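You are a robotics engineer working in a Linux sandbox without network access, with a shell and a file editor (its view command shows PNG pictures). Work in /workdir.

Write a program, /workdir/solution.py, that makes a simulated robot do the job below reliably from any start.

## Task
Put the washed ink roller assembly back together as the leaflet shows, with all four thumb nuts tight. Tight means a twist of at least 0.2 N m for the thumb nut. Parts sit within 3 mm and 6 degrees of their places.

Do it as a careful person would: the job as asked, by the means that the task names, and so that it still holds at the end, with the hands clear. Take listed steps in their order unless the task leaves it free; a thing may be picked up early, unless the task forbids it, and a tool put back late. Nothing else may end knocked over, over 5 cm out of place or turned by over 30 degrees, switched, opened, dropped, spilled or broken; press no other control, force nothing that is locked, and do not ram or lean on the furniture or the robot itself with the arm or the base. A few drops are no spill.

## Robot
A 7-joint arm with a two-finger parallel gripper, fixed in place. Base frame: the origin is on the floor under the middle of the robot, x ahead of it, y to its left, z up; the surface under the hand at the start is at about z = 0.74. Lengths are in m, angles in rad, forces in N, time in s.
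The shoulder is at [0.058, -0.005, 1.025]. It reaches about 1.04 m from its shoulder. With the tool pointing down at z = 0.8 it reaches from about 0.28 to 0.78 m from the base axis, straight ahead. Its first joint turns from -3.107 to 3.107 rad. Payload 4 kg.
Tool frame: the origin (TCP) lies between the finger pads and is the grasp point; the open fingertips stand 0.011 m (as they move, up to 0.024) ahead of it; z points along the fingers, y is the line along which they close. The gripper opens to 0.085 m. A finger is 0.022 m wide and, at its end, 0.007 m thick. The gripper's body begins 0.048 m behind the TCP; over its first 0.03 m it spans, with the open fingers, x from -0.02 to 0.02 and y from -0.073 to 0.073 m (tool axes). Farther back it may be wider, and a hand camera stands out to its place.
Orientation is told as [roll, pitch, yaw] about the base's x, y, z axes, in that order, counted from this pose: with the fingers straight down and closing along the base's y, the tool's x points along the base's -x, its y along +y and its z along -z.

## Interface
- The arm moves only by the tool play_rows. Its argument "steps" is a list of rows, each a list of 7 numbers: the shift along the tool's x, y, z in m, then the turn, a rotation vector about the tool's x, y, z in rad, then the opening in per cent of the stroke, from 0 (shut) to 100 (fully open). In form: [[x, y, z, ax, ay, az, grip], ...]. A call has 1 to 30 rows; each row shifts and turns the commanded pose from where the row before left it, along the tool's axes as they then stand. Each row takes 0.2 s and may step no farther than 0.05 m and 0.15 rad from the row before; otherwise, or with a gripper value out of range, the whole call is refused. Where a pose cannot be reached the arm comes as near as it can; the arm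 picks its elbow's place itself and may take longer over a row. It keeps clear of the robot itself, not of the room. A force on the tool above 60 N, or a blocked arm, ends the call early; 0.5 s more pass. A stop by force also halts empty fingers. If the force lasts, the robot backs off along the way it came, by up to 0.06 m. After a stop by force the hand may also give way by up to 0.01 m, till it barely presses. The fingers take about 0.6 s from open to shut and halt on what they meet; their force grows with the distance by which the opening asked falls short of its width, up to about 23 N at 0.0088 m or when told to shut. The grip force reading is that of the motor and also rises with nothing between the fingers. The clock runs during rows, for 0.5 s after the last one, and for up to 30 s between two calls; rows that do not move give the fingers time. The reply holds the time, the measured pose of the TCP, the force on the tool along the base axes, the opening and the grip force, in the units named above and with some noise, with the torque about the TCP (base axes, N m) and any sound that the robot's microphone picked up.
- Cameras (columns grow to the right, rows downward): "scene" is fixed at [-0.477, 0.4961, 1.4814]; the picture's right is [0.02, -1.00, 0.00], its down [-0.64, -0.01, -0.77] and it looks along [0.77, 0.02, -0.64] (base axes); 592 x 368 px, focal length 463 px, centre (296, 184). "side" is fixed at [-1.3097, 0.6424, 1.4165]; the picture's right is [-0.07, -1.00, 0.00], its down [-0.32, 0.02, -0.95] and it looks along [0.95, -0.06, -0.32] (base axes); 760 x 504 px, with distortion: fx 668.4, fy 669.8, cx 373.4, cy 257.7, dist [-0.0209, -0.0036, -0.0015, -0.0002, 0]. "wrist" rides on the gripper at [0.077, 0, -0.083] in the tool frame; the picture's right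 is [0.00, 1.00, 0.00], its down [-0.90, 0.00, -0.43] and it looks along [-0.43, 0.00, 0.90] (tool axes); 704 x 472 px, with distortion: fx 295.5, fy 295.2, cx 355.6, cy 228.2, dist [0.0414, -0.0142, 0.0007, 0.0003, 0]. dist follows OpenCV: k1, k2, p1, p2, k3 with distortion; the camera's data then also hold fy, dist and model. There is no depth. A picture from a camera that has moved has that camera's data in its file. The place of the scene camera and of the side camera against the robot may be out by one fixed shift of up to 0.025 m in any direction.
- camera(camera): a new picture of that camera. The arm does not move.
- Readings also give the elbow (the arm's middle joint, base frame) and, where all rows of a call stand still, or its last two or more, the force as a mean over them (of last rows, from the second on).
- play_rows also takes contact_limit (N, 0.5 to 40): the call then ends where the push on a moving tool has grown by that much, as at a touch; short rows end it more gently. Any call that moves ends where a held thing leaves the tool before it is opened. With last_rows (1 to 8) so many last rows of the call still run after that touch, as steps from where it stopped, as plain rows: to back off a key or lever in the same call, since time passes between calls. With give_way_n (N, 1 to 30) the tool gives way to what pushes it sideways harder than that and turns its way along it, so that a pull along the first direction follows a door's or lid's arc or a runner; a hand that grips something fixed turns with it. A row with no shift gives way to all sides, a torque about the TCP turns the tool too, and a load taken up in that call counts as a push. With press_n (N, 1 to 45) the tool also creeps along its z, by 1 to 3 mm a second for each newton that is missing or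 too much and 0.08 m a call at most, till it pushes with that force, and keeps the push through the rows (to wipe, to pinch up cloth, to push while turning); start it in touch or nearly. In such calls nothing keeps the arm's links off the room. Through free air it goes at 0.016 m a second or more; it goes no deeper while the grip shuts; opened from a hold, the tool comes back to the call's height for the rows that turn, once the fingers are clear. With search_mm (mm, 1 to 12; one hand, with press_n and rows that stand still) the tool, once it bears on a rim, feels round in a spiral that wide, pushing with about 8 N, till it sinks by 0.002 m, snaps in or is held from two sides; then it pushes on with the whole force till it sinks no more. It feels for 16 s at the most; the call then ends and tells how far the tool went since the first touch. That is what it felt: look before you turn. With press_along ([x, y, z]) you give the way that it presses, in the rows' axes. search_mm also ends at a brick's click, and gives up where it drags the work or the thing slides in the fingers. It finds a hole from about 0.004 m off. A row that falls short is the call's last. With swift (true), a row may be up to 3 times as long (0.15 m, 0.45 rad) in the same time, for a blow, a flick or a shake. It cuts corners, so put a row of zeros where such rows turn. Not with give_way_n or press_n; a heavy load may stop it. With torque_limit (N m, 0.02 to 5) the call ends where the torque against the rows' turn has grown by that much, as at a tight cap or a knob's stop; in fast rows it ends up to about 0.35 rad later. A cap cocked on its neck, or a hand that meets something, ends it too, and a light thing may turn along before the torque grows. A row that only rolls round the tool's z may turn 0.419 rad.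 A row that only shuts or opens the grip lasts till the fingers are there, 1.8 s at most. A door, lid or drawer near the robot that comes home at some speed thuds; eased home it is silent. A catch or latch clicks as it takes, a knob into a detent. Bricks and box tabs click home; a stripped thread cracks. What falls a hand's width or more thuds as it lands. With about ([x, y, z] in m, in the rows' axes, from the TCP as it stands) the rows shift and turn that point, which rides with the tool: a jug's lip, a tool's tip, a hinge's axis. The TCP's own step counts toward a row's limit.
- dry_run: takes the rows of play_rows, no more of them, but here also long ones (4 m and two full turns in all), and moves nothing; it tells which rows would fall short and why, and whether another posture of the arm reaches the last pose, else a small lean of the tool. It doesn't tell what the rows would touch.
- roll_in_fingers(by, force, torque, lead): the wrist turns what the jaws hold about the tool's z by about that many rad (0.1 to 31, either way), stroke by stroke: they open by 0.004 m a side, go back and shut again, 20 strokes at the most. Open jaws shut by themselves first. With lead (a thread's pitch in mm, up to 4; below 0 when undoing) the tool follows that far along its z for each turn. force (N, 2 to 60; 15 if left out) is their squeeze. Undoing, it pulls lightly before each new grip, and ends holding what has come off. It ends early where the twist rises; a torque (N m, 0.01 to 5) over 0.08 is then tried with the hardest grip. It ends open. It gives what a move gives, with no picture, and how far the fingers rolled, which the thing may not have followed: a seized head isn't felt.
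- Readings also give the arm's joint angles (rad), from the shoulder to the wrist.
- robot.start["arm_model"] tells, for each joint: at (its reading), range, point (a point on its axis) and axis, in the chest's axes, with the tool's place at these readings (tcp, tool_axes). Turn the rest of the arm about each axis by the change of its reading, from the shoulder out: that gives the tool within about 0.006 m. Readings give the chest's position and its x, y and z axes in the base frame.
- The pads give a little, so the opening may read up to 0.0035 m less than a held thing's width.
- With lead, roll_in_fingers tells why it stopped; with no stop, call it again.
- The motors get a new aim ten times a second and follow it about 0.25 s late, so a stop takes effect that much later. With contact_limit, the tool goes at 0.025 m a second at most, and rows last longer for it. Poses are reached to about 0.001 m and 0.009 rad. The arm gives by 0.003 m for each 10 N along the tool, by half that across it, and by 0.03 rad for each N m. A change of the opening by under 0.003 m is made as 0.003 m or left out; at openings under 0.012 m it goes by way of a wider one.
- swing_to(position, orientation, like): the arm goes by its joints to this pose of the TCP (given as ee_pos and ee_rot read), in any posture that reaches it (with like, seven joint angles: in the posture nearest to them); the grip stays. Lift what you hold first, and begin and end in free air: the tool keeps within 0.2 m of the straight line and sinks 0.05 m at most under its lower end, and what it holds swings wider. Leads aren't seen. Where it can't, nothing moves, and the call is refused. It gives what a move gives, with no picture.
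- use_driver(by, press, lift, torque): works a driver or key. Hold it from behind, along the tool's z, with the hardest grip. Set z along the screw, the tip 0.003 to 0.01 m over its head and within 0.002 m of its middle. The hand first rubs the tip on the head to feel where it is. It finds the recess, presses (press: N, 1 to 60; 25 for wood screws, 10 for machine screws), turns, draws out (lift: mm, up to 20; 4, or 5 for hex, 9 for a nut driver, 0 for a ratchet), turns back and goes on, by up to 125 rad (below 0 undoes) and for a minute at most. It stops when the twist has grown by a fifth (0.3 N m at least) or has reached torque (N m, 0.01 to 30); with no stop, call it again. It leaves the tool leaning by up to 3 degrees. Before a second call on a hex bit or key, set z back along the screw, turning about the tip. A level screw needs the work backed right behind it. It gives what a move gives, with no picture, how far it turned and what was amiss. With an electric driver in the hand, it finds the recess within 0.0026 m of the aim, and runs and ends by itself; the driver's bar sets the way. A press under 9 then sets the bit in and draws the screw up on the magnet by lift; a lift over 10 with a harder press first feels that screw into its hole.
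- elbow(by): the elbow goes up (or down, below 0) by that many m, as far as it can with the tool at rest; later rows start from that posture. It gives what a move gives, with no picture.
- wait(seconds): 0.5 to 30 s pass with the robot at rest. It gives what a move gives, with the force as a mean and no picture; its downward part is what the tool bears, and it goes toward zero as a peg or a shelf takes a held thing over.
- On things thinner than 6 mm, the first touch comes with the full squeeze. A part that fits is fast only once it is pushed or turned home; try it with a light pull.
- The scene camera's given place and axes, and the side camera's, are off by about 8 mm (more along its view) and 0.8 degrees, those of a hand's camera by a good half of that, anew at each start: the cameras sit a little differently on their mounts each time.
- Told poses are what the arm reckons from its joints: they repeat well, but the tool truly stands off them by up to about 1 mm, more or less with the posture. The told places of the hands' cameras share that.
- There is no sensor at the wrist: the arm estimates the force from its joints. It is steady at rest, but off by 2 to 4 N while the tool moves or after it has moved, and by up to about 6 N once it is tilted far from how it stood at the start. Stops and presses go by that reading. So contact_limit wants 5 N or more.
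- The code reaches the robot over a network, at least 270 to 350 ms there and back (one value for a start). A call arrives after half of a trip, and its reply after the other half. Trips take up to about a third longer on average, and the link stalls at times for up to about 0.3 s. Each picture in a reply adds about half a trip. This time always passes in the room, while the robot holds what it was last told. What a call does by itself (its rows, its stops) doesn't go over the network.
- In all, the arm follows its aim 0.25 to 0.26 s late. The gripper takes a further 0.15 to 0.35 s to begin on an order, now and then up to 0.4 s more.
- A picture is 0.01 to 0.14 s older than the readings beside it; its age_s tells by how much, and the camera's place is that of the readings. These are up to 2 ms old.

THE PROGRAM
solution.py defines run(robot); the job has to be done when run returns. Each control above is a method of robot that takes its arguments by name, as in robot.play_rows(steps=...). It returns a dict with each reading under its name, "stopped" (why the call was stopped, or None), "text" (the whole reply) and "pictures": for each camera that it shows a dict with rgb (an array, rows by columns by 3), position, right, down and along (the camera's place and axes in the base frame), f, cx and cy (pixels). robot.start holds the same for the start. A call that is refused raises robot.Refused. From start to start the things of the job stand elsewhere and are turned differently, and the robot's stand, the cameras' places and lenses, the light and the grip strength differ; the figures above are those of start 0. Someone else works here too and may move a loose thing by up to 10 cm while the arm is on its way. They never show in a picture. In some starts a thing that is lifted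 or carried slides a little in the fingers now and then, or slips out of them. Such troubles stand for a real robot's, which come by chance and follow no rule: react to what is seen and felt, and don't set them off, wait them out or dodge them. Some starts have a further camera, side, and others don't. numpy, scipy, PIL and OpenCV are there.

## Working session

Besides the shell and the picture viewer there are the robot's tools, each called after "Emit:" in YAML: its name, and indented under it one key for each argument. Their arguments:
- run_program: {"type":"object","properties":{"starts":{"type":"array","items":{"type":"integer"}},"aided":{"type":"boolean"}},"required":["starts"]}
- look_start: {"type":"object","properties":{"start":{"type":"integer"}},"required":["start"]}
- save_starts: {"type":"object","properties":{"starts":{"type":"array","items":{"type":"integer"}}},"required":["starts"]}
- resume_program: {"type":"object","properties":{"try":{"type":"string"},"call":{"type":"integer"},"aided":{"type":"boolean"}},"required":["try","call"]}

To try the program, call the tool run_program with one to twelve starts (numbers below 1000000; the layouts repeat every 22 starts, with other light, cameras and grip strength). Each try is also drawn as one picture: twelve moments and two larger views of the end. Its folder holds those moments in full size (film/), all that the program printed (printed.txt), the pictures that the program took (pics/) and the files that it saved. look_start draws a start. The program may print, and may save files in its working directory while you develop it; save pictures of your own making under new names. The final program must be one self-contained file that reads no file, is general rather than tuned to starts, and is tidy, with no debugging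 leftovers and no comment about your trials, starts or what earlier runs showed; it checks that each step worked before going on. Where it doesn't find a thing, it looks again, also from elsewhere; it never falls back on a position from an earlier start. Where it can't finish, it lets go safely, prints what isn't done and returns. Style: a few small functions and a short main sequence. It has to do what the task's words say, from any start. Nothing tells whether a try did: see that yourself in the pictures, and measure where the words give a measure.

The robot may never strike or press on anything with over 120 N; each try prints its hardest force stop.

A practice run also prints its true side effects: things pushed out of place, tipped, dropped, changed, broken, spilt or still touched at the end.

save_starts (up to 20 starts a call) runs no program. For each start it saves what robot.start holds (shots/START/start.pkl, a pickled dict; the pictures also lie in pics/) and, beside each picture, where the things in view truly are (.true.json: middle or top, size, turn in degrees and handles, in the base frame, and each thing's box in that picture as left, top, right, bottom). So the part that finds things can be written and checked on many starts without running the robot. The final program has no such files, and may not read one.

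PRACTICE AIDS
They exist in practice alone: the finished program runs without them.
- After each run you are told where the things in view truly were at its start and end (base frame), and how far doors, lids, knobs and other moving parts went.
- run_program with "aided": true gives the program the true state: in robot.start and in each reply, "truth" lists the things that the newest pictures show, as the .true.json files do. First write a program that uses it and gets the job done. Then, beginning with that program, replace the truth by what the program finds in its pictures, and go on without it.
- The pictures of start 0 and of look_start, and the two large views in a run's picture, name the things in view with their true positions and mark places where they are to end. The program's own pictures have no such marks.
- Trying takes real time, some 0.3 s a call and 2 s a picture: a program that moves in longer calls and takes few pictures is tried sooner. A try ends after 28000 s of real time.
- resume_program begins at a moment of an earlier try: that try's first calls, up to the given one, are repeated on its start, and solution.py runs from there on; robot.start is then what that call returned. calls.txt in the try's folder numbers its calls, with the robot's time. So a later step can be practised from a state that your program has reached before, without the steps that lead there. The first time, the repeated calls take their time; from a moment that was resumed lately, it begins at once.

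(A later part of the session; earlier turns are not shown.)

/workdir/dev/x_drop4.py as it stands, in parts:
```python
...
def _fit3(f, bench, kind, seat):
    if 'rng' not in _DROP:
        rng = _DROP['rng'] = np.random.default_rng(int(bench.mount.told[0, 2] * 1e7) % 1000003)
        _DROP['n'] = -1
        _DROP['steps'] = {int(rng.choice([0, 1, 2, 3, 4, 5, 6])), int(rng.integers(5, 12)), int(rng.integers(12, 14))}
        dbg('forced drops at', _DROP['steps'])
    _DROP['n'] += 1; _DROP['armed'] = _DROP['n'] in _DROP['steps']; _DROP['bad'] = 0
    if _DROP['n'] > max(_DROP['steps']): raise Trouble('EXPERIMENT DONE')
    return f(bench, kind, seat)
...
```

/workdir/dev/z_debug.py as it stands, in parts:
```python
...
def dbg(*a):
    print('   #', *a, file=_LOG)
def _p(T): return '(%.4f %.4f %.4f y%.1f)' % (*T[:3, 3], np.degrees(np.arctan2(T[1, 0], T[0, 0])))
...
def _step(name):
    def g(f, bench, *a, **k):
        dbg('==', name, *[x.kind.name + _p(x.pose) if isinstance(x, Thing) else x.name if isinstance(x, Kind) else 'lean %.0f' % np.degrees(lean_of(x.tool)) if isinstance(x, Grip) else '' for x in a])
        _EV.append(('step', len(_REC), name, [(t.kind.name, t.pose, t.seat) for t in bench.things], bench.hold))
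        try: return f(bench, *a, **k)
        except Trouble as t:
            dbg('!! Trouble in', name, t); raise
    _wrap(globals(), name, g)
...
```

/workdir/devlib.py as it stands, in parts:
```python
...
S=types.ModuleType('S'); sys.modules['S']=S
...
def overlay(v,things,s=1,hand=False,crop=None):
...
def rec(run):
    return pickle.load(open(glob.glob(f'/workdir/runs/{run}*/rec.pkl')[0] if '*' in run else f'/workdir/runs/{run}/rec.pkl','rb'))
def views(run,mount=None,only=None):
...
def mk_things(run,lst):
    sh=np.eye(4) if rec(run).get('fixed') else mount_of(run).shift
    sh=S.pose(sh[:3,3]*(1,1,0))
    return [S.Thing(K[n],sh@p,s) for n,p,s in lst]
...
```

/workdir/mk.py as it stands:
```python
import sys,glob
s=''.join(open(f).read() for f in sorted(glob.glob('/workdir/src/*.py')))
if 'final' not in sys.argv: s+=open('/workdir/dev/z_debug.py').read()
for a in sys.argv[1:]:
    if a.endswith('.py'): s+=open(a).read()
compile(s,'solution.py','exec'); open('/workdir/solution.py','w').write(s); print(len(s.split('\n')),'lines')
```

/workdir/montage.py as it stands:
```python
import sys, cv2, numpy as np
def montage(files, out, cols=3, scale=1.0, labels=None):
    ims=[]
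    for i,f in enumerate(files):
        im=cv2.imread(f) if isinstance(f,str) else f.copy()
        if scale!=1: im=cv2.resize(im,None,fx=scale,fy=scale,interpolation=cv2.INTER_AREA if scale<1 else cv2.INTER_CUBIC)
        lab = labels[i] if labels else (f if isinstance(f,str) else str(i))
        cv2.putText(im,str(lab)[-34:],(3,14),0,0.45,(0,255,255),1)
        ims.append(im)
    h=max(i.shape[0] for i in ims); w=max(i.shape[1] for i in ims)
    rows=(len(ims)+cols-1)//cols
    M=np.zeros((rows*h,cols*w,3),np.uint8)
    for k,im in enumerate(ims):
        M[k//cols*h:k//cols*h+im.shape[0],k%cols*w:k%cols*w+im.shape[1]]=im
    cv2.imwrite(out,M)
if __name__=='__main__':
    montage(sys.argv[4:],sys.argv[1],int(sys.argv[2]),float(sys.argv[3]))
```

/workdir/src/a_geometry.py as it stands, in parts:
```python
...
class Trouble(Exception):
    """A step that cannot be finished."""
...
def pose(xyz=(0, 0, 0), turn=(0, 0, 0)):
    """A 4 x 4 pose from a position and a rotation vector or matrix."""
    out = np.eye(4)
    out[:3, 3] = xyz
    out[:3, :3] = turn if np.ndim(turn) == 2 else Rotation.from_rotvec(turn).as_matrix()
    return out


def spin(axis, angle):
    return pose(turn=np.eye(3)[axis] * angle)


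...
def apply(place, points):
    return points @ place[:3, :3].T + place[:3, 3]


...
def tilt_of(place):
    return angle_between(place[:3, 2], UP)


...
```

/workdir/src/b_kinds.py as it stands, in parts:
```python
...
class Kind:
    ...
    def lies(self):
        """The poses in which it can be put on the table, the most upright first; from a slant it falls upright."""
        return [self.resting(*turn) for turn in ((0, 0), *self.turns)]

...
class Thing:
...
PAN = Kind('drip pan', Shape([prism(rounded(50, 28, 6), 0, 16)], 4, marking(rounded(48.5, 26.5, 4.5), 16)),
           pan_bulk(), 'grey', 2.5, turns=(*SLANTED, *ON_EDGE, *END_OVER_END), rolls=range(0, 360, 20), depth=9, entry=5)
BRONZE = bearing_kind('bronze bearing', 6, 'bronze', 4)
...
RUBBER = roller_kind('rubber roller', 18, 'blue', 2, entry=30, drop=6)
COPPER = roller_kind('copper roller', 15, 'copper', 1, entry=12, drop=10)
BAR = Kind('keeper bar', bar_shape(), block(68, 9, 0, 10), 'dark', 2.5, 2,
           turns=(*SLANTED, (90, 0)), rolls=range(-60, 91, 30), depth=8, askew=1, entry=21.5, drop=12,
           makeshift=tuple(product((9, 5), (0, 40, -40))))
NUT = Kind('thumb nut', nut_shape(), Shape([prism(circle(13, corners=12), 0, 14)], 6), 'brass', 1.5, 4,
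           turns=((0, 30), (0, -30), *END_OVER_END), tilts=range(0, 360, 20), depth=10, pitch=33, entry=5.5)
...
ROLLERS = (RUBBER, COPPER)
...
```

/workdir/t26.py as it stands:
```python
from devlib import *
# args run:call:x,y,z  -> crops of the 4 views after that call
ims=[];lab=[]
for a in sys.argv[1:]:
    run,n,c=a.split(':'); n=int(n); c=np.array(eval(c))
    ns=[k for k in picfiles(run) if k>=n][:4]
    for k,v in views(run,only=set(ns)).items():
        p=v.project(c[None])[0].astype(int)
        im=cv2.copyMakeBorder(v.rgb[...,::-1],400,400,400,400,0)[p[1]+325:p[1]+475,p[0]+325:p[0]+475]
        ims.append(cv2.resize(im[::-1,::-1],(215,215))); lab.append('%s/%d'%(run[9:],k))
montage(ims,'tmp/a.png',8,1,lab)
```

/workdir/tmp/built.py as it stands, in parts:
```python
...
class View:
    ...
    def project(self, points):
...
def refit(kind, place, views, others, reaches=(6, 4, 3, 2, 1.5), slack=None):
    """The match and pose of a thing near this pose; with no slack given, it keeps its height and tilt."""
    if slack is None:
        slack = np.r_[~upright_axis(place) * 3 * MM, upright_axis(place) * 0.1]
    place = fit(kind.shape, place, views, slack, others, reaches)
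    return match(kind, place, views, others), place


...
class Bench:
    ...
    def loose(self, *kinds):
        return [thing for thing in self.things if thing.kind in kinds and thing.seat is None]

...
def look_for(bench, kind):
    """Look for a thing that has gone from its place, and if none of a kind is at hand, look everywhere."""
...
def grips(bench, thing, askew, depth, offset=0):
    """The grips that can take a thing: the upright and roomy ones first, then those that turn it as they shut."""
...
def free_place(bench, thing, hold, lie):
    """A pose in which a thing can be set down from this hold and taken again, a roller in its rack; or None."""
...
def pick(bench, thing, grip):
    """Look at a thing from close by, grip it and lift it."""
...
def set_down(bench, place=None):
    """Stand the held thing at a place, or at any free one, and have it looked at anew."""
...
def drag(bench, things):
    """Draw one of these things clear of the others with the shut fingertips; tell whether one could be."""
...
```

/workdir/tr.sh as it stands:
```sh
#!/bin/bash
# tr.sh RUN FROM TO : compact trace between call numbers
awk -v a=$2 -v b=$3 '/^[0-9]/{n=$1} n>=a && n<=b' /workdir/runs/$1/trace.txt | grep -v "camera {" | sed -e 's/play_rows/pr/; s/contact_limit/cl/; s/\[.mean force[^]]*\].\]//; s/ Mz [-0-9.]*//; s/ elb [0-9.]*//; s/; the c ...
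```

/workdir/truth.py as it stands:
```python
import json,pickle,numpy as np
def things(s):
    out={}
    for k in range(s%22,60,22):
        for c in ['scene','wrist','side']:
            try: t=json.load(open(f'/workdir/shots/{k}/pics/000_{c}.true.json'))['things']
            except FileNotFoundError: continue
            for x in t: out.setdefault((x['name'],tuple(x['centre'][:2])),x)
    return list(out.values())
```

```bash
cd /workdir; cat > dev/x_drag.py <<'EOF'

_step('drag')
def _exp(bench, kind, seat):
    for kind in (COPPER, RUBBER, BAR):
        try:
            thing = bench.loose(kind)[0]
            for grip in grips(bench, thing, 0, kind.depth, 44 if kind in ROLLERS else 40):
                place = free_place(bench, thing, grip.hold, kind.lies[0])
                if place is not None: break
            pick(bench, thing, grip); dbg('target', _p(place)); set_down(bench, place); look_for(bench, kind)
        except Trouble as t: dbg('T', t)
    for kind in (NUT, BRONZE, BAR, PAN):
        try:
            thing = bench.loose(kind)[0]
            dbg('before', _p(thing.pose))
            dbg('dragged', drag(bench, [thing])); look_for(bench, kind)
        except Trouble as t: dbg('T', t)
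    raise Trouble('EXPERIMENT DONE')
fit_part = _exp
EOF
python mk.py dev/x_drag.py
```

```text
1737 lines
```

Emit:
run_program:
  starts: [52,46]
  aided: true

```text
start 52: the program ran to its end; ended at 575 s after 207 calls; force stops 0; side effects: none; picture: runs/022_start52/film.png
truly, at the start (base frame, m): roller frame middle [0.42, 0.36, 0.789], turned -48.0 degrees; drip pan middle [0.229, 0.287, 0.748], turned 138.0 degrees; bronze bearing middle [0.303, 0.472, 0.758], turned -56.0 degrees; bronze bearing middle [0.025, 0.583, 0.758], turned 129.0 degrees; nylon bearing middle [0.134, 0.37, 0.758], turned -75.0 degrees; nylon bearing middle [-0.043, 0.572, 0.758], turned -51.0 degrees; bronze bearing middle [0.092, 0.541, 0.758], turned -1.0 degrees; bronze bearing middle [0.041, 0.518, 0.758], turned -122.0 degrees; rubber roller middle [0.522, 0.11, 0.769], turned -28.0 degrees; copper roller middle [0.557, 0.176, 0.769], turned -28.0 degrees; rubber roller middle [0.486, 0.044, 0.769], turned -28.0 degrees; keeper bar middle [0.206, 0.586, 0.745], turned -30.0 degrees; keeper bar middle [0.297, 0.737, 0.745], turned 6.0 degrees; thumb nut middle [0.254, 0.45, 0.747], turned -146.0 degrees; thumb nut middle [0.208, 0.399, 0.747], turned -159.0 degrees; thumb nut middle [0.629, -0.094, 0.747], turned -14.0 degrees
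truly, at the end (base frame, m): roller frame middle [0.42, 0.36, 0.789], turned -48.0 degrees; drip pan middle [0.288, 0.285, 0.748], turned 140.0 degrees; bronze bearing middle [0.289, 0.495, 0.749], turned 111.0 degrees; bronze bearing middle [0.025, 0.583, 0.758], turned 129.0 degrees; nylon bearing middle [0.134, 0.37, 0.758], turned -75.0 degrees; nylon bearing middle [-0.043, 0.572, 0.758], turned -51.0 degrees; bronze bearing middle [0.092, 0.541, 0.758], turned -1.0 degrees; bronze bearing middle [0.041, 0.518, 0.758], turned -122.0 degrees; rubber roller middle [0.522, 0.11, 0.769], turned -29.0 degrees; copper roller middle [0.557, 0.176, 0.769], turned -28.0 degrees; rubber roller middle [0.486, 0.043, 0.769], turned -28.0 degrees; keeper bar middle [0.201, 0.564, 0.745], turned 0.0 degrees; keeper bar middle [0.269, 0.689, 0.745], turned 6.0 degrees; thumb nut middle [0.254, 0.45, 0.747], turned -146.0 degrees; thumb nut middle [0.205, 0.393, 0.747], turned -158.0 degrees; thumb nut middle [0.629, -0.094, 0.747], turned -14.0 degrees
Stopped, as EXPERIMENT DONE. Not fitted: drip pan, bronze bearing, bronze bearing, bronze bearing, bronze bearing, nylon bearing, nylon bearing, rubber roller, rubber roller, copper roller, keeper bar, keeper bar, thumb nut, thumb nut, thumb nut, thumb nut.
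things 19 clock 574 cpu 97 rss 440

start 46: the program ran to its end; ended at 468 s after 164 calls; force stops 0; side effects: none; picture: runs/022_start46/film.png
truly, at the start (base frame, m): roller frame middle [0.42, 0.506, 0.789], turned -137.0 degrees; drip pan middle [0.334, 0.336, 0.748], turned -105.0 degrees; bronze bearing middle [0.252, 0.521, 0.758], turned 134.0 degrees; bronze bearing middle [0.115, 0.599, 0.758], turned 90.0 degrees; nylon bearing middle [0.281, 0.449, 0.758], turned 101.0 degrees; nylon bearing middle [0.287, 0.708, 0.758], turned 118.0 degrees; bronze bearing middle [0.095, 0.545, 0.758], turned -32.0 degrees; bronze bearing middle [0.237, 0.386, 0.758], turned -115.0 degrees; rubber roller middle [0.548, 0.251, 0.769], turned -31.0 degrees; copper roller middle [0.586, 0.316, 0.769], turned -31.0 degrees; rubber roller middle [0.509, 0.187, 0.769], turned -31.0 degrees; keeper bar middle [0.263, 0.793, 0.745], turned 147.0 degrees; keeper bar middle [0.002, 0.757, 0.745], turned 112.0 degrees; thumb nut middle [0.173, 0.616, 0.747], turned -95.0 degrees; thumb nut middle [0.099, 0.659, 0.747], turned 166.0 degrees; thumb nut middle [0.544, 0.45, 0.747], turned 123.0 degrees
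truly, at the end (base frame, m): roller frame middle [0.42, 0.506, 0.789], turned -137.0 degrees; drip pan middle [0.354, 0.309, 0.748], turned -106.0 degrees; bronze bearing middle [0.252, 0.521, 0.758], turned 134.0 degrees; bronze bearing middle [0.115, 0.599, 0.758], turned 90.0 degrees; nylon bearing middle [0.281, 0.449, 0.758], turned 101.0 degrees; nylon bearing middle [0.287, 0.708, 0.758], turned 118.0 degrees; bronze bearing middle [0.095, 0.545, 0.758], turned -32.0 degrees; bronze bearing middle [0.237, 0.386, 0.758], turned -124.0 degrees; rubber roller middle [0.547, 0.251, 0.769], turned -31.0 degrees; copper roller middle [0.586, 0.316, 0.769], turned -30.0 degrees; rubber roller middle [0.509, 0.186, 0.769], turned -31.0 degrees; keeper bar middle [0.234, 0.744, 0.745], turned 148.0 degrees; keeper bar middle [0.002, 0.757, 0.745], turned 112.0 degrees; thumb nut middle [0.173, 0.616, 0.747], turned -95.0 degrees; thumb nut middle [0.058, 0.621, 0.747], turned 165.0 degrees; thumb nut middle [0.544, 0.45, 0.747], turned 123.0 degrees
Stopped, as EXPERIMENT DONE. Not fitted: drip pan, bronze bearing, bronze bearing, bronze bearing, bronze bearing, nylon bearing, nylon bearing, rubber roller, rubber roller, copper roller, keeper bar, keeper bar, thumb nut, thumb nut, thumb nut, thumb nut.
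things 18 clock 467 cpu 82 rss 419
```

```bash
cd /workdir; for s in 52 46; do awk '/^[0-9]/{n=$1} /Trouble in|# closer|== pick|# held|# target|# before|press_n|# dragged|# T /{print n": "$0}' runs/022_start$s/trace.txt | sed 's/play_rows/pr/; s/.press_along[^}]*//' | cut -c1-190; echo; done
```

```text
43:    # == pick copper roller(0.5562 0.1762 0.7689 y-28.3) lean 0
48:    # target (0.5562 0.1767 0.7689 y-28.4)
50:    # held copper roller shift (0.0 0.1 0.2) turn -0.0 match 0.52 TRUE base[ 1.2 -0.5 -0.1] tool[ 1.3 -0.2  0.1] tilt 9
62:    # == pick rubber roller(0.5203 0.1099 0.7689 y-28.4) lean 0
67:    # target (0.5207 0.1106 0.7689 y-28.5)
69:    # held rubber roller shift (0.0 0.2 -0.0) turn 0.0 match 0.56 TRUE base[ 1.1 -0.1 -0.1] tool[ 1.  -0.5  0.1] tilt 9
81:    # == pick keeper bar(0.2043 0.5862 0.7399 y60.0) lean 0
86:    # target (0.1994 0.5630 0.7399 y90.0)
88:    # held keeper bar shift (0.0 0.2 0.6) turn -0.0 match 0.78 TRUE base[1.5 0.6 0.4] tool[ 0.6  1.5 -0.4] tilt 0
109:    # closer keeper bar (0.1994 0.5636 0.7401 y90.3) tilt 0 TRUE base[ 1.6  0.4 -0.1] tool[ 0.7 -1.5  0.1] tilt 0 cpu 6
109:    # before (0.2058 0.3989 0.7399 y-48.4)
114: 114 pr 19 {'press_n': 6, } t298 [0.1732 0.4579 0.7638] F [2.1, -2.9, 4.8] Mz -0.01 op 0.0 q3,7 -0.52 1.31 elb 1.31  
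115:    # dragged True
133:    # closer thumb nut (0.2036 0.3923 0.7401 y-28.9) tilt 0 TRUE base[ 1.4  0.7 -0.1] tool[ 0.2 -1.5  0.1] tilt 0 cpu 3
133:    # before (0.3011 0.4725 0.7399 y124.3)
138: 138 pr 18 {'press_n': 6, } t367 [0.2709 0.5311 0.7827] F [0.7, -0.7, -0.2] Mz 0.09 op 0.0 q3,7 -0.56 1.56 elb 1.26  
139:    # dragged True
157:    # closer bronze bearing (0.2971 0.4796 0.7494 y48.4) tilt 90 TRUE base[ 1.  -0.2 -0.4] tool[ 0.7 -0.8  0.4] tilt 90 cpu 7
157:    # before (0.2949 0.7373 0.7399 y96.1)
162: 162 pr 19 {'press_n': 6, } t440 [0.2737 0.6279 0.7754] F [0.2, 2.6, 5.9] Mz -0.01 op 0.0 q3,7 -0.36 1.54 elb 1.22  
163:    # dragged True
181:    # closer keeper bar (0.2678 0.6885 0.7400 y95.7) tilt 0 TRUE base[1.2 0.5 0. ] tool[ 0.3 -1.2  0. ] tilt 0 cpu 6
181:    # before (0.2294 0.2873 0.7399 y-41.4)
186: 186 pr 19 {'press_n': 6, } t513 [0.3387 0.2759 0.7796] F [-3.3, 0.2, 7.3] Mz -0.03 op 0.0 q3,7 -0.46 1.84 elb 1.35  
187:    # dragged True
205:    # closer drip pan (0.2868 0.2855 0.7393 y-39.7) tilt 0 TRUE base[ 1.2 -0.5  0.7] tool[ 0.8 -1.  -0.7] tilt 0 cpu 9

27:    # == pick copper roller(0.5857 0.3154 0.7690 y-30.7) lean 0
32:    # target (0.5862 0.3159 0.7690 y-30.5)
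34:    # held copper roller shift (0.0 -0.0 -0.6) turn 0.0 match 0.51 TRUE base[ 0.6 -0.3 -0.9] tool[ 0.6 -0.1  0.9] tilt 8
46:    # == pick rubber roller(0.5473 0.2507 0.7690 y-30.7) lean 0
51:    # target (0.5476 0.2514 0.7690 y-30.7)
53:    # held rubber roller shift (0.0 -0.2 -0.3) turn 0.0 match 0.52 TRUE base[ 0.6 -0.3 -0.5] tool[ 0.7 -0.   0.5] tilt 9
65:    # == pick keeper bar(0.0012 0.7565 0.7400 y21.5) lean 0
67:    # !! Trouble in pick the keeper bar is not where it was
67:    # T the keeper bar is not where it was
67:    # before (0.0985 0.6590 0.7400 y-39.3)
72: 72 pr 18 {'press_n': 6, } t192 [0.0502 0.6149 0.778 ] F [0.4, 0.8, 7.9] Mz -0.04 op 0.0 q3,7 -0.33 1.34 elb 1.25  
73:    # dragged True
91:    # closer thumb nut (0.0575 0.6209 0.7405 y75.7) tilt 0 TRUE base[ 0.5  0.1 -0.5] tool[ 0.3 -0.3  0.5] tilt 0 cpu 3
91:    # before (0.2368 0.3859 0.7400 y64.9)
96: 96 pr 19 {'press_n': 6, } t261 [0.1998 0.4444 0.7763] F [0.6, -0.6, 0.1] Mz 0.0 op 0.0 q3,7 -0.63 1.29 elb 1.31  
97:    # dragged True
115:    # closer bronze bearing (0.2370 0.3852 0.7396 y55.6) tilt 0 TRUE base[0.  0.8 0.4] tool[-0.7 -0.4 -0.4] tilt 0 cpu 7
115:    # before (0.2623 0.7930 0.7400 y57.5)
119: 119 pr 19 {'press_n': 6, } t329 [0.2065 0.6916 0.7755] F [1.3, 0.6, 5.2] Mz 0.0 op 0.0 q3,7 -0.09 -0.42 elb 1.22  
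120:    # dragged True
138:    # closer keeper bar (0.2335 0.7434 0.7398 y57.7) tilt 0 TRUE base[0.5 0.6 0.2] tool[-0.1 -0.8 -0.1] tilt 0 cpu 5
138:    # before (0.3344 0.3358 0.7400 y76.0)
143: 143 pr 19 {'press_n': 6, } t406 [0.3962 0.2727 0.7704] F [1.0, 1.9, 3.3] Mz -0.01 op 0.0 q3,7 -1.07 1.49 elb 1.25  
144:    # dragged True
162:    # closer drip pan (0.3532 0.3083 0.7391 y74.0) tilt 0 TRUE base[0.8 0.7 0.9] tool[-0.5 -0.9 -0.9] tilt 0 cpu 8
```

```bash
cd /workdir; ./tr.sh 022_start46 65 67; python -c "
from devlib import *
run='022_start46'
V=views(run,only={67})
e=[e for e in rec(run)['events'] if e[0]=='step' and e[2]=='pick' and e[1]>=65][0]
v=V[67]
th=mk_things(run,e[3]); t=min([t for t in th if t.kind is S.BAR],key=lambda t:t.pose[0,3])
cv2.imwrite('tmp/a.png',overlay(v,[t]+[o for o in th if o is not t],1.3))
for k in (S.BAR,S.replace(S.BAR,colour='any')):
  for r in ((4, 3, 2, 1.5), (10, 6, 4, 3, 2, 1.5)): print(S.refit(k,t.pose,[v],[o for o in th if o is not t],r)[0])
"
```

```text
   # finds rack 1 [(0.5, [0.548, 0.251, 0.755], 0), (0.23, [0.525, 0.214, 0.755], 0)] cpu 2
   # find rack [('(0.5477 0.2515 0.7400 y-30.7)', 'tilt 0', 0.5)] cpu 2.3
   # finds rubber roller 1 [(0.56, [0.509, 0.186, 0.769], 0), (0.56, [0.509, 0.186, 0.769], 0)] cpu 1
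   # find rubber roller [('(0.5090 0.1860 0.7690 y-30.7)', 'tilt 0', 0.56), ('(0.5472 0.2510 0.7690 y-30.8)', 'tilt 0', 0.55)] cpu 0.8
   # finds copper roller 1 [(0.53, [0.586, 0.315, 0.769], 0), (0.53, [0.586, 0.315, 0.769], 0)] cpu 1
   # find copper roller [('(0.5860 0.3151 0.7690 y-30.3)', 'tilt 0', 0.53)] cpu 0.6
   # finds rubber roller 1 [(0.0, [0.546, 0.251, 0.758], 0), (0.0, [0.56, 0.283, 0.758], 0)] cpu 1
   # == pick keeper bar(0.0012 0.7565 0.7400 y21.5) lean 0
66 pr 12  t170 [0.5855 0.2278 0.85  ] F [0.3, -0.3, -0.3] op 46.0 q3,7 0.44 -0.70  
   # see keeper bar (0.0012 0.7565 0.7400 y21.5) d(0.0 0.0 0.0)mm (0.0 -0.0 -0.0)deg match 0.00
   # !! Trouble in pick the keeper bar is not where it was
   # T the keeper bar is not where it was
   # before (0.0985 0.6590 0.7400 y-39.3)
   # == drag 
0.0
0.0
0.0
0.0
```

View /workdir/tmp/a.png

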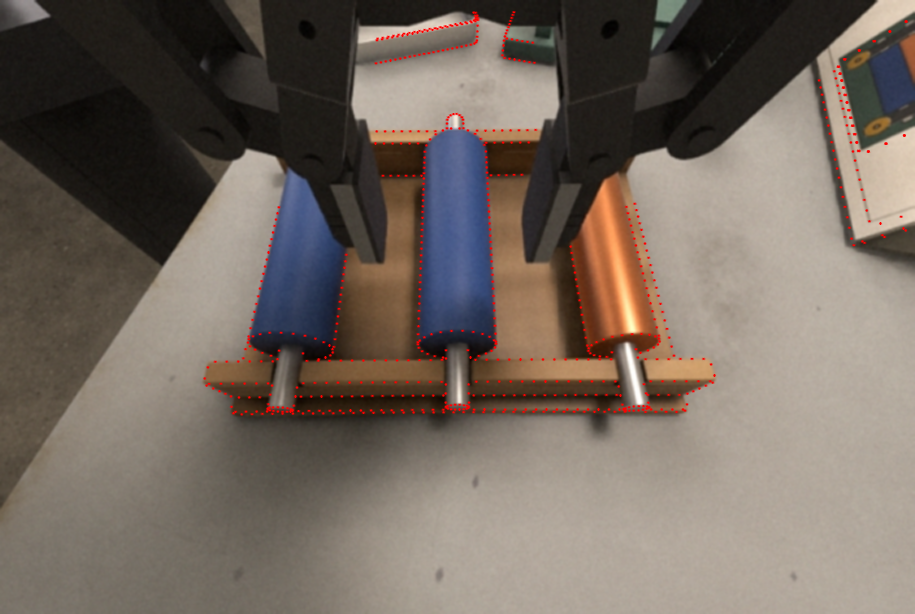

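```bash
cd /workdir; cat mkres.py; tail -5 runs/021_start56/trace.txt | cut -c1-150; tail -3 runs/021_start56/calls.txt | cut -c1-150; tail -3 runs/021_start63/calls.txt | cut -c1-150; grep -n "== leave" -B3 runs/021_start63/trace.txt runs/021_start56/trace.txt | cut -c1-150
```

```text
"""mkres.py RUN CALL [extra.py]: solution.py that takes up the state of RUN at CALL; extra defines go(bench)"""
import sys,base64,zlib,subprocess
from devlib import *
run,call=sys.argv[1],int(sys.argv[2]); R=rec(run)
ev=[e for e in R['events'] if e[0] in('step','checked') and e[1]<=call][-1]
th=mk_things(run,ev[3]); hold=ev[4] if ev[0]=='step' else None
first=mk_things(run,[e for e in R['events'] if e[0]=='step'][0][3])
P=np.vstack([S.apply(t.pose,t.kind.shape.points)[:,:2] for t in first]); table=S.ConvexHull(P).equations; ground=S.ConvexHull([*P,S.SHOULDER[:2]]).equations
start={k:v for k,v in R['start'].items() if k!='truth'}
def plain(x):
    if isinstance(x,dict): return {k:plain(v) for k,v in x.items()}
    if isinstance(x,(list,tuple)): return [plain(v) for v in x]
    return x.tolist() if hasattr(x,'tolist') else x
st=plain(dict(start=start,things=[(t.kind.name,t.pose,t.seat) for t in th],hold=hold,mount=R['mount'],level=R['level'],table=table,ground=ground))
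print('event',ev[:3])
open('tmp/res.py','w').write('''
_S = %r
def _resume(robot):
    class R: start = _S['start']
    b = Bench(R); b.arm = Arm(robot); b.arm.aim = b.arm.opening
    K = {k.name: k for k in KINDS}
    b.things = [Thing(K[n], np.array(p), None if s is None else np.array(s)) for n, p, s in _S['things']]
    b.level = _S['level']; b.table = np.array(_S['table']); b.ground = np.array(_S['ground']); b.mount.true = b.mount.told @ np.array(_S['mount'])
    if _S['hold'] is not None:
        b.hold = np.array(_S['hold']); b.held = min(b.things, key=lambda t: apart(t.pose, b.arm.tool @ b.hold)); b.arm.aim = 0
    go(b)
_run = _resume
'''%st)
subprocess.run(['python','mk.py','tmp/res.py']+sys.argv[3:])
   # frame (0.3978 0.4744 0.7401 y137.1) d(0.3 0.1 -0.0)mm (0.0 0.0 -0.1)deg match 0.47 TRUE base[-0.8  0.6 -0.3] tool[-0.1 -1.   0.3] tilt 0
   # sits True [0.67 0.22 0.2  0.13]
   # checked thumb nut TRUE base[-0.7  1.6 -0.1] tool[ 0.7 -1.6  0.1] tilt 0
   # == leave
259 play_rows 13  t703 [0.3642 0.3314 1.05  ] F [-0.7, -0.5, -0.5] Mz 0.19 op 35.7 q3,7 -0.54 1.40 elb 1.42  
257 699.1 s play_rows
258 699.4 s camera
259 703.1 s play_rows
279 763.1 s play_rows
280 763.5 s camera
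281 767.8 s play_rows
runs/021_start63/trace.txt-515-   # frame (0.3917 0.4587 0.7399 y63.7) d(-0.1 -0.8 -0.0)mm (-0.0 -0.0 0.1)deg match 0.60 TRUE base[-0.7  0.3 -0.1] too
runs/021_start63/trace.txt-516-   # sits True [0.7  0.57 0.29 0.15]
runs/021_start63/trace.txt-517-   # checked thumb nut TRUE base[-242.    62.6  -87.9] tool[-178.6 -172.5   92.4] tilt 90
runs/021_start63/trace.txt:518:   # == leave
--
runs/021_start56/trace.txt-484-   # frame (0.3978 0.4744 0.7401 y137.1) d(0.3 0.1 -0.0)mm (0.0 0.0 -0.1)deg match 0.47 TRUE base[-0.8  0.6 -0.3] tool[
runs/021_start56/trace.txt-485-   # sits True [0.67 0.22 0.2  0.13]
runs/021_start56/trace.txt-486-   # checked thumb nut TRUE base[-0.7  1.6 -0.1] tool[ 0.7 -1.6  0.1] tilt 0
runs/021_start56/trace.txt:487:   # == leave
```

```bash
cd /workdir; sed "s/^    if _DROP\['n'\] > max(_DROP\['steps'\]): raise Trouble('EXPERIMENT DONE')$//" dev/x_drop4.py > dev/x_drop5.py; diff dev/x_drop4.py dev/x_drop5.py; python mk.py dev/x_drop5.py
```

```text
11c11
<     if _DROP['n'] > max(_DROP['steps']): raise Trouble('EXPERIMENT DONE')
---
> 
1764 lines
```

Emit:
run_program:
  starts: [52,56,63,60]
  aided: true

```text
start 52: the program ran to its end; ended at 1137 s after 432 calls; force stops 0; side effects: none; picture: runs/023_start52/film.png
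truly, at the start (base frame, m): roller frame middle [0.42, 0.36, 0.789], turned -48.0 degrees; drip pan middle [0.229, 0.287, 0.748], turned 138.0 degrees; bronze bearing middle [0.303, 0.472, 0.758], turned -56.0 degrees; bronze bearing middle [0.025, 0.583, 0.758], turned 129.0 degrees; nylon bearing middle [0.134, 0.37, 0.758], turned -75.0 degrees; nylon bearing middle [-0.043, 0.572, 0.758], turned -51.0 degrees; bronze bearing middle [0.092, 0.541, 0.758], turned -1.0 degrees; bronze bearing middle [0.041, 0.518, 0.758], turned -122.0 degrees; rubber roller middle [0.522, 0.11, 0.769], turned -28.0 degrees; copper roller middle [0.557, 0.176, 0.769], turned -28.0 degrees; rubber roller middle [0.486, 0.044, 0.769], turned -28.0 degrees; keeper bar middle [0.206, 0.586, 0.745], turned -30.0 degrees; keeper bar middle [0.297, 0.737, 0.745], turned 6.0 degrees; thumb nut middle [0.254, 0.45, 0.747], turned -146.0 degrees; thumb nut middle [0.208, 0.399, 0.747], turned -159.0 degrees; thumb nut middle [0.629, -0.094, 0.747], turned -14.0 degrees
truly, at the end (base frame, m): roller frame middle [0.421, 0.36, 0.789], turned -48.0 degrees; drip pan middle [0.42, 0.361, 0.762], turned -47.0 degrees; bronze bearing middle [0.491, 0.326, 0.799], turned -48.0 degrees; bronze bearing middle [0.351, 0.394, 0.799], turned 133.0 degrees; nylon bearing middle [0.469, 0.306, 0.799], turned -48.0 degrees; nylon bearing middle [0.372, 0.414, 0.799], turned -48.0 degrees; bronze bearing middle [0.448, 0.287, 0.799], turned -48.0 degrees; bronze bearing middle [0.394, 0.434, 0.799], turned 132.0 degrees; rubber roller middle [0.442, 0.38, 0.792], turned 132.0 degrees; copper roller middle [0.419, 0.361, 0.81], turned 132.0 degrees; rubber roller middle [0.4, 0.341, 0.792], turned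 132.0 degrees; keeper bar middle [0.469, 0.308, 0.822], turned -48.0 degrees; keeper bar middle [0.372, 0.413, 0.822], turned -48.0 degrees; thumb nut middle [0.51, 0.345, 0.84], turned -171.0 degrees; thumb nut middle [0.331, 0.376, 0.84], turned 100.0 degrees; thumb nut middle [0.414, 0.451, 0.84], turned 64.0 degrees
the drip pan could not be gripped; trying again
the bronze bearing slipped out of the fingers; trying again
the rubber roller slipped out of the fingers; trying again
the thumb nut slipped out of the fingers; trying again
things 19 clock 1137 cpu 158 rss 514

start 56: the program ran to its end; ended at 1496 s after 498 calls; force stops 0; side effects: none; picture: runs/023_start56/film.png
truly, at the start (base frame, m): roller frame middle [0.397, 0.475, 0.789], turned -43.0 degrees; drip pan middle [0.245, 0.428, 0.748], turned -59.0 degrees; bronze bearing middle [0.351, 0.315, 0.758], turned 72.0 degrees; bronze bearing middle [0.016, 0.748, 0.758], turned 7.0 degrees; nylon bearing middle [0.334, 0.71, 0.758], turned 102.0 degrees; nylon bearing middle [0.014, 0.684, 0.758], turned -166.0 degrees; bronze bearing middle [0.171, 0.477, 0.758], turned -65.0 degrees; bronze bearing middle [0.075, 0.655, 0.758], turned -164.0 degrees; rubber roller middle [0.546, 0.301, 0.769], turned -47.0 degrees; copper roller middle [0.601, 0.352, 0.769], turned -47.0 degrees; rubber roller middle [0.491, 0.25, 0.769], turned -47.0 degrees; keeper bar middle [0.198, 0.608, 0.745], turned 45.0 degrees; keeper bar middle [0.268, 0.649, 0.745], turned 81.0 degrees; thumb nut middle [0.155, 0.542, 0.747], turned -141.0 degrees; thumb nut middle [0.053, 0.566, 0.747], turned 69.0 degrees; thumb nut middle [0.452, 0.157, 0.747], turned 67.0 degrees
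truly, at the end (base frame, m): roller frame middle [0.397, 0.475, 0.789], turned -43.0 degrees; drip pan middle [0.397, 0.475, 0.762], turned -41.0 degrees; bronze bearing middle [0.469, 0.448, 0.799], turned 137.0 degrees; bronze bearing middle [0.364, 0.545, 0.799], turned -43.0 degrees; nylon bearing middle [0.45, 0.427, 0.799], turned 137.0 degrees; nylon bearing middle [0.345, 0.524, 0.799], turned 137.0 degrees; bronze bearing middle [0.325, 0.503, 0.799], turned -43.0 degrees; bronze bearing middle [0.431, 0.405, 0.799], turned 138.0 degrees; rubber roller middle [0.417, 0.496, 0.792], turned 137.0 degrees; copper roller middle [0.398, 0.476, 0.81], turned 137.0 degrees; rubber roller middle [0.378, 0.454, 0.792], turned 137.0 degrees; keeper bar middle [0.345, 0.523, 0.822], turned -43.0 degrees; keeper bar middle [0.451, 0.427, 0.822], turned 137.0 degrees; thumb nut middle [0.488, 0.468, 0.84], turned -155.0 degrees; thumb nut middle [0.067, 0.548, 0.752], turned 45.0 degrees; thumb nut middle [0.412, 0.385, 0.84], turned 92.0 degrees
the bronze bearing slipped out of the fingers; trying again
the bronze bearing slipped out of the fingers; trying again
the nylon bearing slipped out of the fingers; trying again
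the nylon bearing slipped out of the fingers; trying again
the thumb nut slipped out of the fingers; trying again
the thumb nut slipped out of the fingers; trying again
Stopped, as GAVE UP: no thumb nut was found. Not fitted: thumb nut.
things 18 clock 1496 cpu 524 rss 532

start 63: the program ran to its end; ended at 1254 s after 453 calls; force stops 0; side effects: none; picture: runs/023_start63/film.png
truly, at the start (base frame, m): roller frame middle [0.391, 0.459, 0.789], turned 64.0 degrees; drip pan middle [0.147, 0.445, 0.748], turned 116.0 degrees; bronze bearing middle [0.187, 0.6, 0.758], turned -119.0 degrees; bronze bearing middle [0.128, 0.746, 0.758], turned 108.0 degrees; nylon bearing middle [0.193, 0.533, 0.758], turned 10.0 degrees; nylon bearing middle [0.019, 0.644, 0.758], turned -92.0 degrees; bronze bearing middle [0.123, 0.659, 0.758], turned -65.0 degrees; bronze bearing middle [0.234, 0.617, 0.758], turned 106.0 degrees; rubber roller middle [0.499, 0.265, 0.769], turned -40.0 degrees; copper roller middle [0.548, 0.322, 0.769], turned -40.0 degrees; rubber roller middle [0.451, 0.207, 0.769], turned -40.0 degrees; keeper bar middle [-0.067, 0.735, 0.745], turned -3.0 degrees; keeper bar middle [0.269, 0.695, 0.745], turned 18.0 degrees; thumb nut middle [0.32, 0.786, 0.747], turned -135.0 degrees; thumb nut middle [0.314, 0.591, 0.747], turned 169.0 degrees; thumb nut middle [0.755, 0.16, 0.747], turned 155.0 degrees
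truly, at the end (base frame, m): roller frame middle [0.391, 0.459, 0.789], turned 64.0 degrees; drip pan middle [0.391, 0.458, 0.762], turned 65.0 degrees; bronze bearing middle [0.333, 0.407, 0.799], turned 64.0 degrees; bronze bearing middle [0.397, 0.537, 0.799], turned 64.0 degrees; nylon bearing middle [0.359, 0.395, 0.799], turned -116.0 degrees; nylon bearing middle [0.423, 0.524, 0.799], turned 64.0 degrees; bronze bearing middle [0.449, 0.511, 0.799], turned -116.0 degrees; bronze bearing middle [0.385, 0.382, 0.799], turned 64.0 degrees; rubber roller middle [0.417, 0.447, 0.792], turned 64.0 degrees; copper roller middle [0.391, 0.458, 0.81], turned 64.0 degrees; rubber roller middle [0.365, 0.473, 0.792], turned 64.0 degrees; keeper bar middle [0.423, 0.524, 0.822], turned -116.0 degrees; keeper bar middle [0.359, 0.395, 0.822], turned -116.0 degrees; thumb nut middle [0.373, 0.548, 0.84], turned -153.0 degrees; thumb nut middle [0.409, 0.37, 0.84], turned -169.0 degrees; thumb nut middle [0.473, 0.499, 0.84], turned -161.0 degrees
the drip pan slipped out of the fingers; trying again
the keeper bar slipped out of the fingers; trying again
the thumb nut slipped out of the fingers; trying again
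things 19 clock 1253 cpu 184 rss 419

start 60: the program ran to its end; ended at 1314 s after 451 calls; force stops 0; side effects: none; picture: runs/023_start60/film.png
truly, at the start (base frame, m): roller frame middle [0.419, 0.42, 0.789], turned -45.0 degrees; drip pan middle [0.311, 0.274, 0.748], turned 104.0 degrees; bronze bearing middle [0.151, 0.452, 0.758], turned -22.0 degrees; bronze bearing middle [0.27, 0.527, 0.758], turned -158.0 degrees; nylon bearing middle [0.032, 0.761, 0.758], turned 33.0 degrees; nylon bearing middle [0.038, 0.626, 0.758], turned 90.0 degrees; bronze bearing middle [0.058, 0.556, 0.758], turned -96.0 degrees; bronze bearing middle [0.193, 0.64, 0.758], turned 166.0 degrees; rubber roller middle [0.52, 0.186, 0.769], turned -57.0 degrees; copper roller middle [0.583, 0.227, 0.769], turned -57.0 degrees; rubber roller middle [0.457, 0.146, 0.769], turned -57.0 degrees; keeper bar middle [0.235, 0.561, 0.745], turned -47.0 degrees; keeper bar middle [0.179, 0.396, 0.745], turned 123.0 degrees; thumb nut middle [0.251, 0.76, 0.747], turned 77.0 degrees; thumb nut middle [0.314, 0.718, 0.747], turned -105.0 degrees; thumb nut middle [0.44, 0.043, 0.747], turned 90.0 degrees
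truly, at the end (base frame, m): roller frame middle [0.419, 0.42, 0.789], turned -45.0 degrees; drip pan middle [0.42, 0.42, 0.762], turned 134.0 degrees; bronze bearing middle [0.389, 0.492, 0.799], turned -45.0 degrees; bronze bearing middle [0.347, 0.451, 0.799], turned 135.0 degrees; nylon bearing middle [0.47, 0.369, 0.799], turned -46.0 degrees; nylon bearing middle [0.369, 0.472, 0.799], turned 134.0 degrees; bronze bearing middle [0.49, 0.39, 0.799], turned -45.0 degrees; bronze bearing middle [0.449, 0.349, 0.799], turned 135.0 degrees; rubber roller middle [0.398, 0.401, 0.792], turned 135.0 degrees; copper roller middle [0.418, 0.421, 0.81], turned 134.0 degrees; rubber roller middle [0.439, 0.442, 0.792], turned 135.0 degrees; keeper bar middle [0.369, 0.473, 0.822], turned -45.0 degrees; keeper bar middle [0.469, 0.369, 0.822], turned 135.0 degrees; thumb nut middle [0.43, 0.33, 0.84], turned 50.0 degrees; thumb nut middle [0.329, 0.432, 0.84], turned -23.0 degrees; thumb nut middle [0.408, 0.511, 0.84], turned 112.0 degrees
the bronze bearing slipped out of the fingers; trying again
the nylon bearing slipped out of the fingers; trying again
the thumb nut slipped out of the fingers; trying again
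things 19 clock 1314 cpu 366 rss 486
```

```bash
cd /workdir; awk '/^[0-9]/{n=$1} /Trouble in|# closer|# finds|== pick|== set_down|FORCED|== fit_part/{print n": "$0}' runs/023_start56/trace.txt | cut -c1-170 | awk '/FORCED DROP thumb/{p=1} p' | head -60
```

```text
340:    # FORCED DROP thumb nut
340:    # !! Trouble in insert the thumb nut slipped out of the fingers
348:    # finds thumb nut 6 [(0.73, [0.259, 0.53, 0.747], 0), (0.41, [0.258, 0.53, 0.747], 180)] cpu 2
357:    # closer thumb nut (0.2582 0.5296 0.7405 y-38.0) tilt 0 TRUE base[-1.2  0.4 -0.5] tool[-1.   0.8  0.5] tilt 0 cpu 4
357:    # == pick thumb nut(0.2582 0.5296 0.7405 y-38.0) lean 0
372:    # == fit_part thumb nut 
372:    # == pick thumb nut(0.4528 0.1558 0.7401 y-39.0) lean 0
387:    # == fit_part thumb nut 
387:    # == pick thumb nut(0.7356 0.4201 0.7401 y-40.5) lean 20
402:    # == fit_part thumb nut 
402:    # == pick thumb nut(0.0548 0.5657 0.7401 y-40.2) lean 0
408:    # !! Trouble in insert the thumb nut slipped out of the fingers
416:    # finds thumb nut 6 [(0.29, [0.069, 0.546, 0.747], 0), (0.27, [0.073, 0.552, 0.753], 90)] cpu 2
416:    # finds thumb nut 1 [(0.31, [0.068, 0.546, 0.745], 6), (0.0, [0.059, 0.565, 0.78], 8)] cpu 1
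416:    # finds thumb nut 6 [(0.31, [0.068, 0.546, 0.745], 6), (0.29, [0.069, 0.546, 0.75], 36)] cpu 3
416:    # finds thumb nut 22 [(0.31, [0.068, 0.546, 0.745], 6), (0.29, [0.069, 0.546, 0.75], 36)] cpu 6
425:    # closer: gone (0.0678 0.5457 0.7378 y-7.2) TRUE base[-1.4  1.9  7.2] tool[-2.2 -0.7 -7.2] tilt 90
437:    # finds thumb nut 7 [(0.38, [0.071, 0.545, 0.751], 30), (0.35, [0.07, 0.546, 0.747], 0)] cpu 16
446:    # closer: gone (0.0680 0.5445 0.7451 y4.9) TRUE base[-4.5  3.2  0.8] tool[-5.5  0.2 -0.8] tilt 90
458:    # finds thumb nut 7 [(0.41, [0.903, 0.146, 0.753], 90), (0.39, [0.07, 0.546, 0.747], 0)] cpu 15
467:    # closer: gone (0.0704 0.5459 0.7401 y-40.0) TRUE base[-3.4  2.1  4.9] tool[-4.   0.3 -4.9] tilt 90
480:    # finds thumb nut 7 [(0.32, [0.064, 0.542, 0.747], 180), (0.28, [0.063, 0.547, 0.752], 30)] cpu 18
488:    # closer: gone (0.0645 0.5424 0.7541 y139.8) TRUE base[2.5 5.6 4.9] tool[-1.3 -6.  -4.9] tilt 90
497:    # finds thumb nut 6 [(0.0, [0.555, 0.553, 0.753], 90), (0.0, [0.555, 0.555, 0.753], 90)] cpu 2
497:    # finds thumb nut 1 [(0.29, [0.384, 0.566, 0.839], 3), (0.22, [0.491, 0.469, 0.836], 6)] cpu 1
497:    # finds thumb nut 6 [(0.46, [0.489, 0.468, 0.84], 8), (0.32, [0.491, 0.466, 0.841], 21)] cpu 3
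497:    # finds thumb nut 22 [(0.54, [0.489, 0.467, 0.84], 3), (0.54, [0.489, 0.467, 0.84], 3)] cpu 6
```

```bash
cd /workdir; python t26.py 023_start56:409:0.0665,0.5476,0.752 023_start56:417:0.0665,0.5476,0.752; python - <<'EOF'
from devlib import *
run='023_start56'
for n,(name,kw,r) in enumerate(rec(run)['calls'],1):
    if n in (419,425) and 'truth' in r: print([t for t in r['truth'] if t['name']=='thumb nut'])
EOF
```

```text
[{'name': 'thumb nut', 'centre': [0.488, 0.468, 0.84], 'size': [0.026, 0.026, 0.014], 'yaw': -155.0, 'tilt': 0, 'foot_top_z': [0.833, 0.847]}, {'name': 'thumb nut', 'centre': [0.067, 0.548, 0.752], 'size': [0.026, 0.026, 0.014], 'yaw': 45.0, 'tilt': 90, 'foot_top_z': [0.735, 0.769]}, {'name': 'thumb nut', 'centre': [0.412, 0.385, 0.84], 'size': [0.026, 0.026, 0.014], 'yaw': 92.0, 'tilt': 0, 'foot_top_z': [0.833, 0.847]}]
[{'name': 'thumb nut', 'centre': [0.488, 0.468, 0.84], 'size': [0.026, 0.026, 0.014], 'yaw': -155.0, 'tilt': 0, 'foot_top_z': [0.833, 0.847]}, {'name': 'thumb nut', 'centre': [0.067, 0.548, 0.752], 'size': [0.026, 0.026, 0.014], 'yaw': 45.0, 'tilt': 90, 'foot_top_z': [0.735, 0.769]}, {'name': 'thumb nut', 'centre': [0.412, 0.385, 0.84], 'size': [0.026, 0.026, 0.014], 'yaw': 92.0, 'tilt': 0, 'foot_top_z': [0.833, 0.847]}]
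```

View /workdir/tmp/a.png

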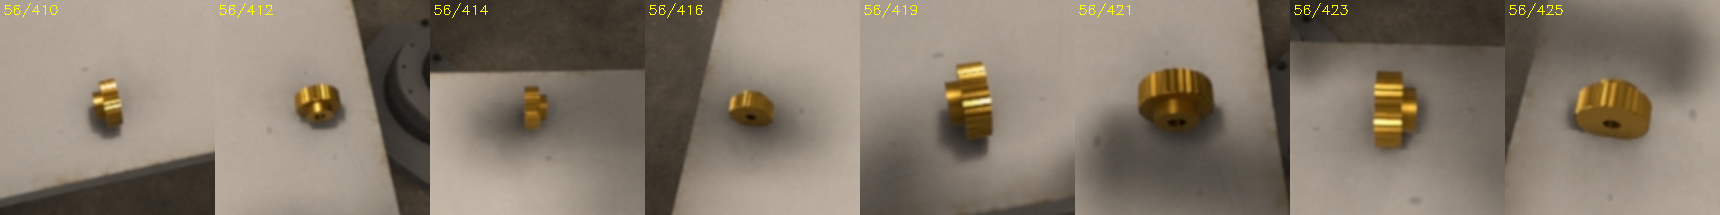

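```bash
cd /workdir; cat > t37.py <<'EOF'
from devlib import *
run='023_start56'
V=views(run,only={419,421,423,425}); vs=list(V.values())
c=np.array([0.0675,0.5475,0.752]); res=[]
for yw in range(0,360,15):
  for dz in (0,0.002):
    p=S.pose(c+(0,0,dz),(0,0,np.radians(yw)))@S.spin(1,np.pi/2)@S.pose((0,0,-.007))
    res.append(S.refit(S.NUT,p,vs,[],slack=S.FREE))
res.sort(key=lambda r:-r[0])
for s,p in res[:4]: print(round(s,2),S.apply(p,S.NUT.bulk.middle).round(4),np.degrees(S.tilt_of(p)).round(),p[:3,2].round(2))
p=res[0][1]
ims=[cv2.resize(overlay(v,[S.Thing(S.NUT,p)],7,crop=10),(400,400)) for v in vs]
for v in vs:
    q=v.project(c[None])[0].astype(int); ims.append(cv2.resize(v.rgb[q[1]-32:q[1]+32,q[0]-32:q[0]+32,::-1][::-1,::-1],(400,400),interpolation=cv2.INTER_CUBIC))
montage(ims,'tmp/a.png',4,1,list(V)*2)
EOF
python t37.py
```

```text
0.58 [0.0679 0.5484 0.7526] 90.0 [ 0.71 -0.7   0.01]
0.57 [0.0679 0.5484 0.7525] 89.0 [ 0.71 -0.7   0.01]
0.57 [0.0679 0.5484 0.7525] 90.0 [ 0.71 -0.7   0.01]
0.57 [0.0679 0.5484 0.7525] 90.0 [ 0.71 -0.7   0.01]
```

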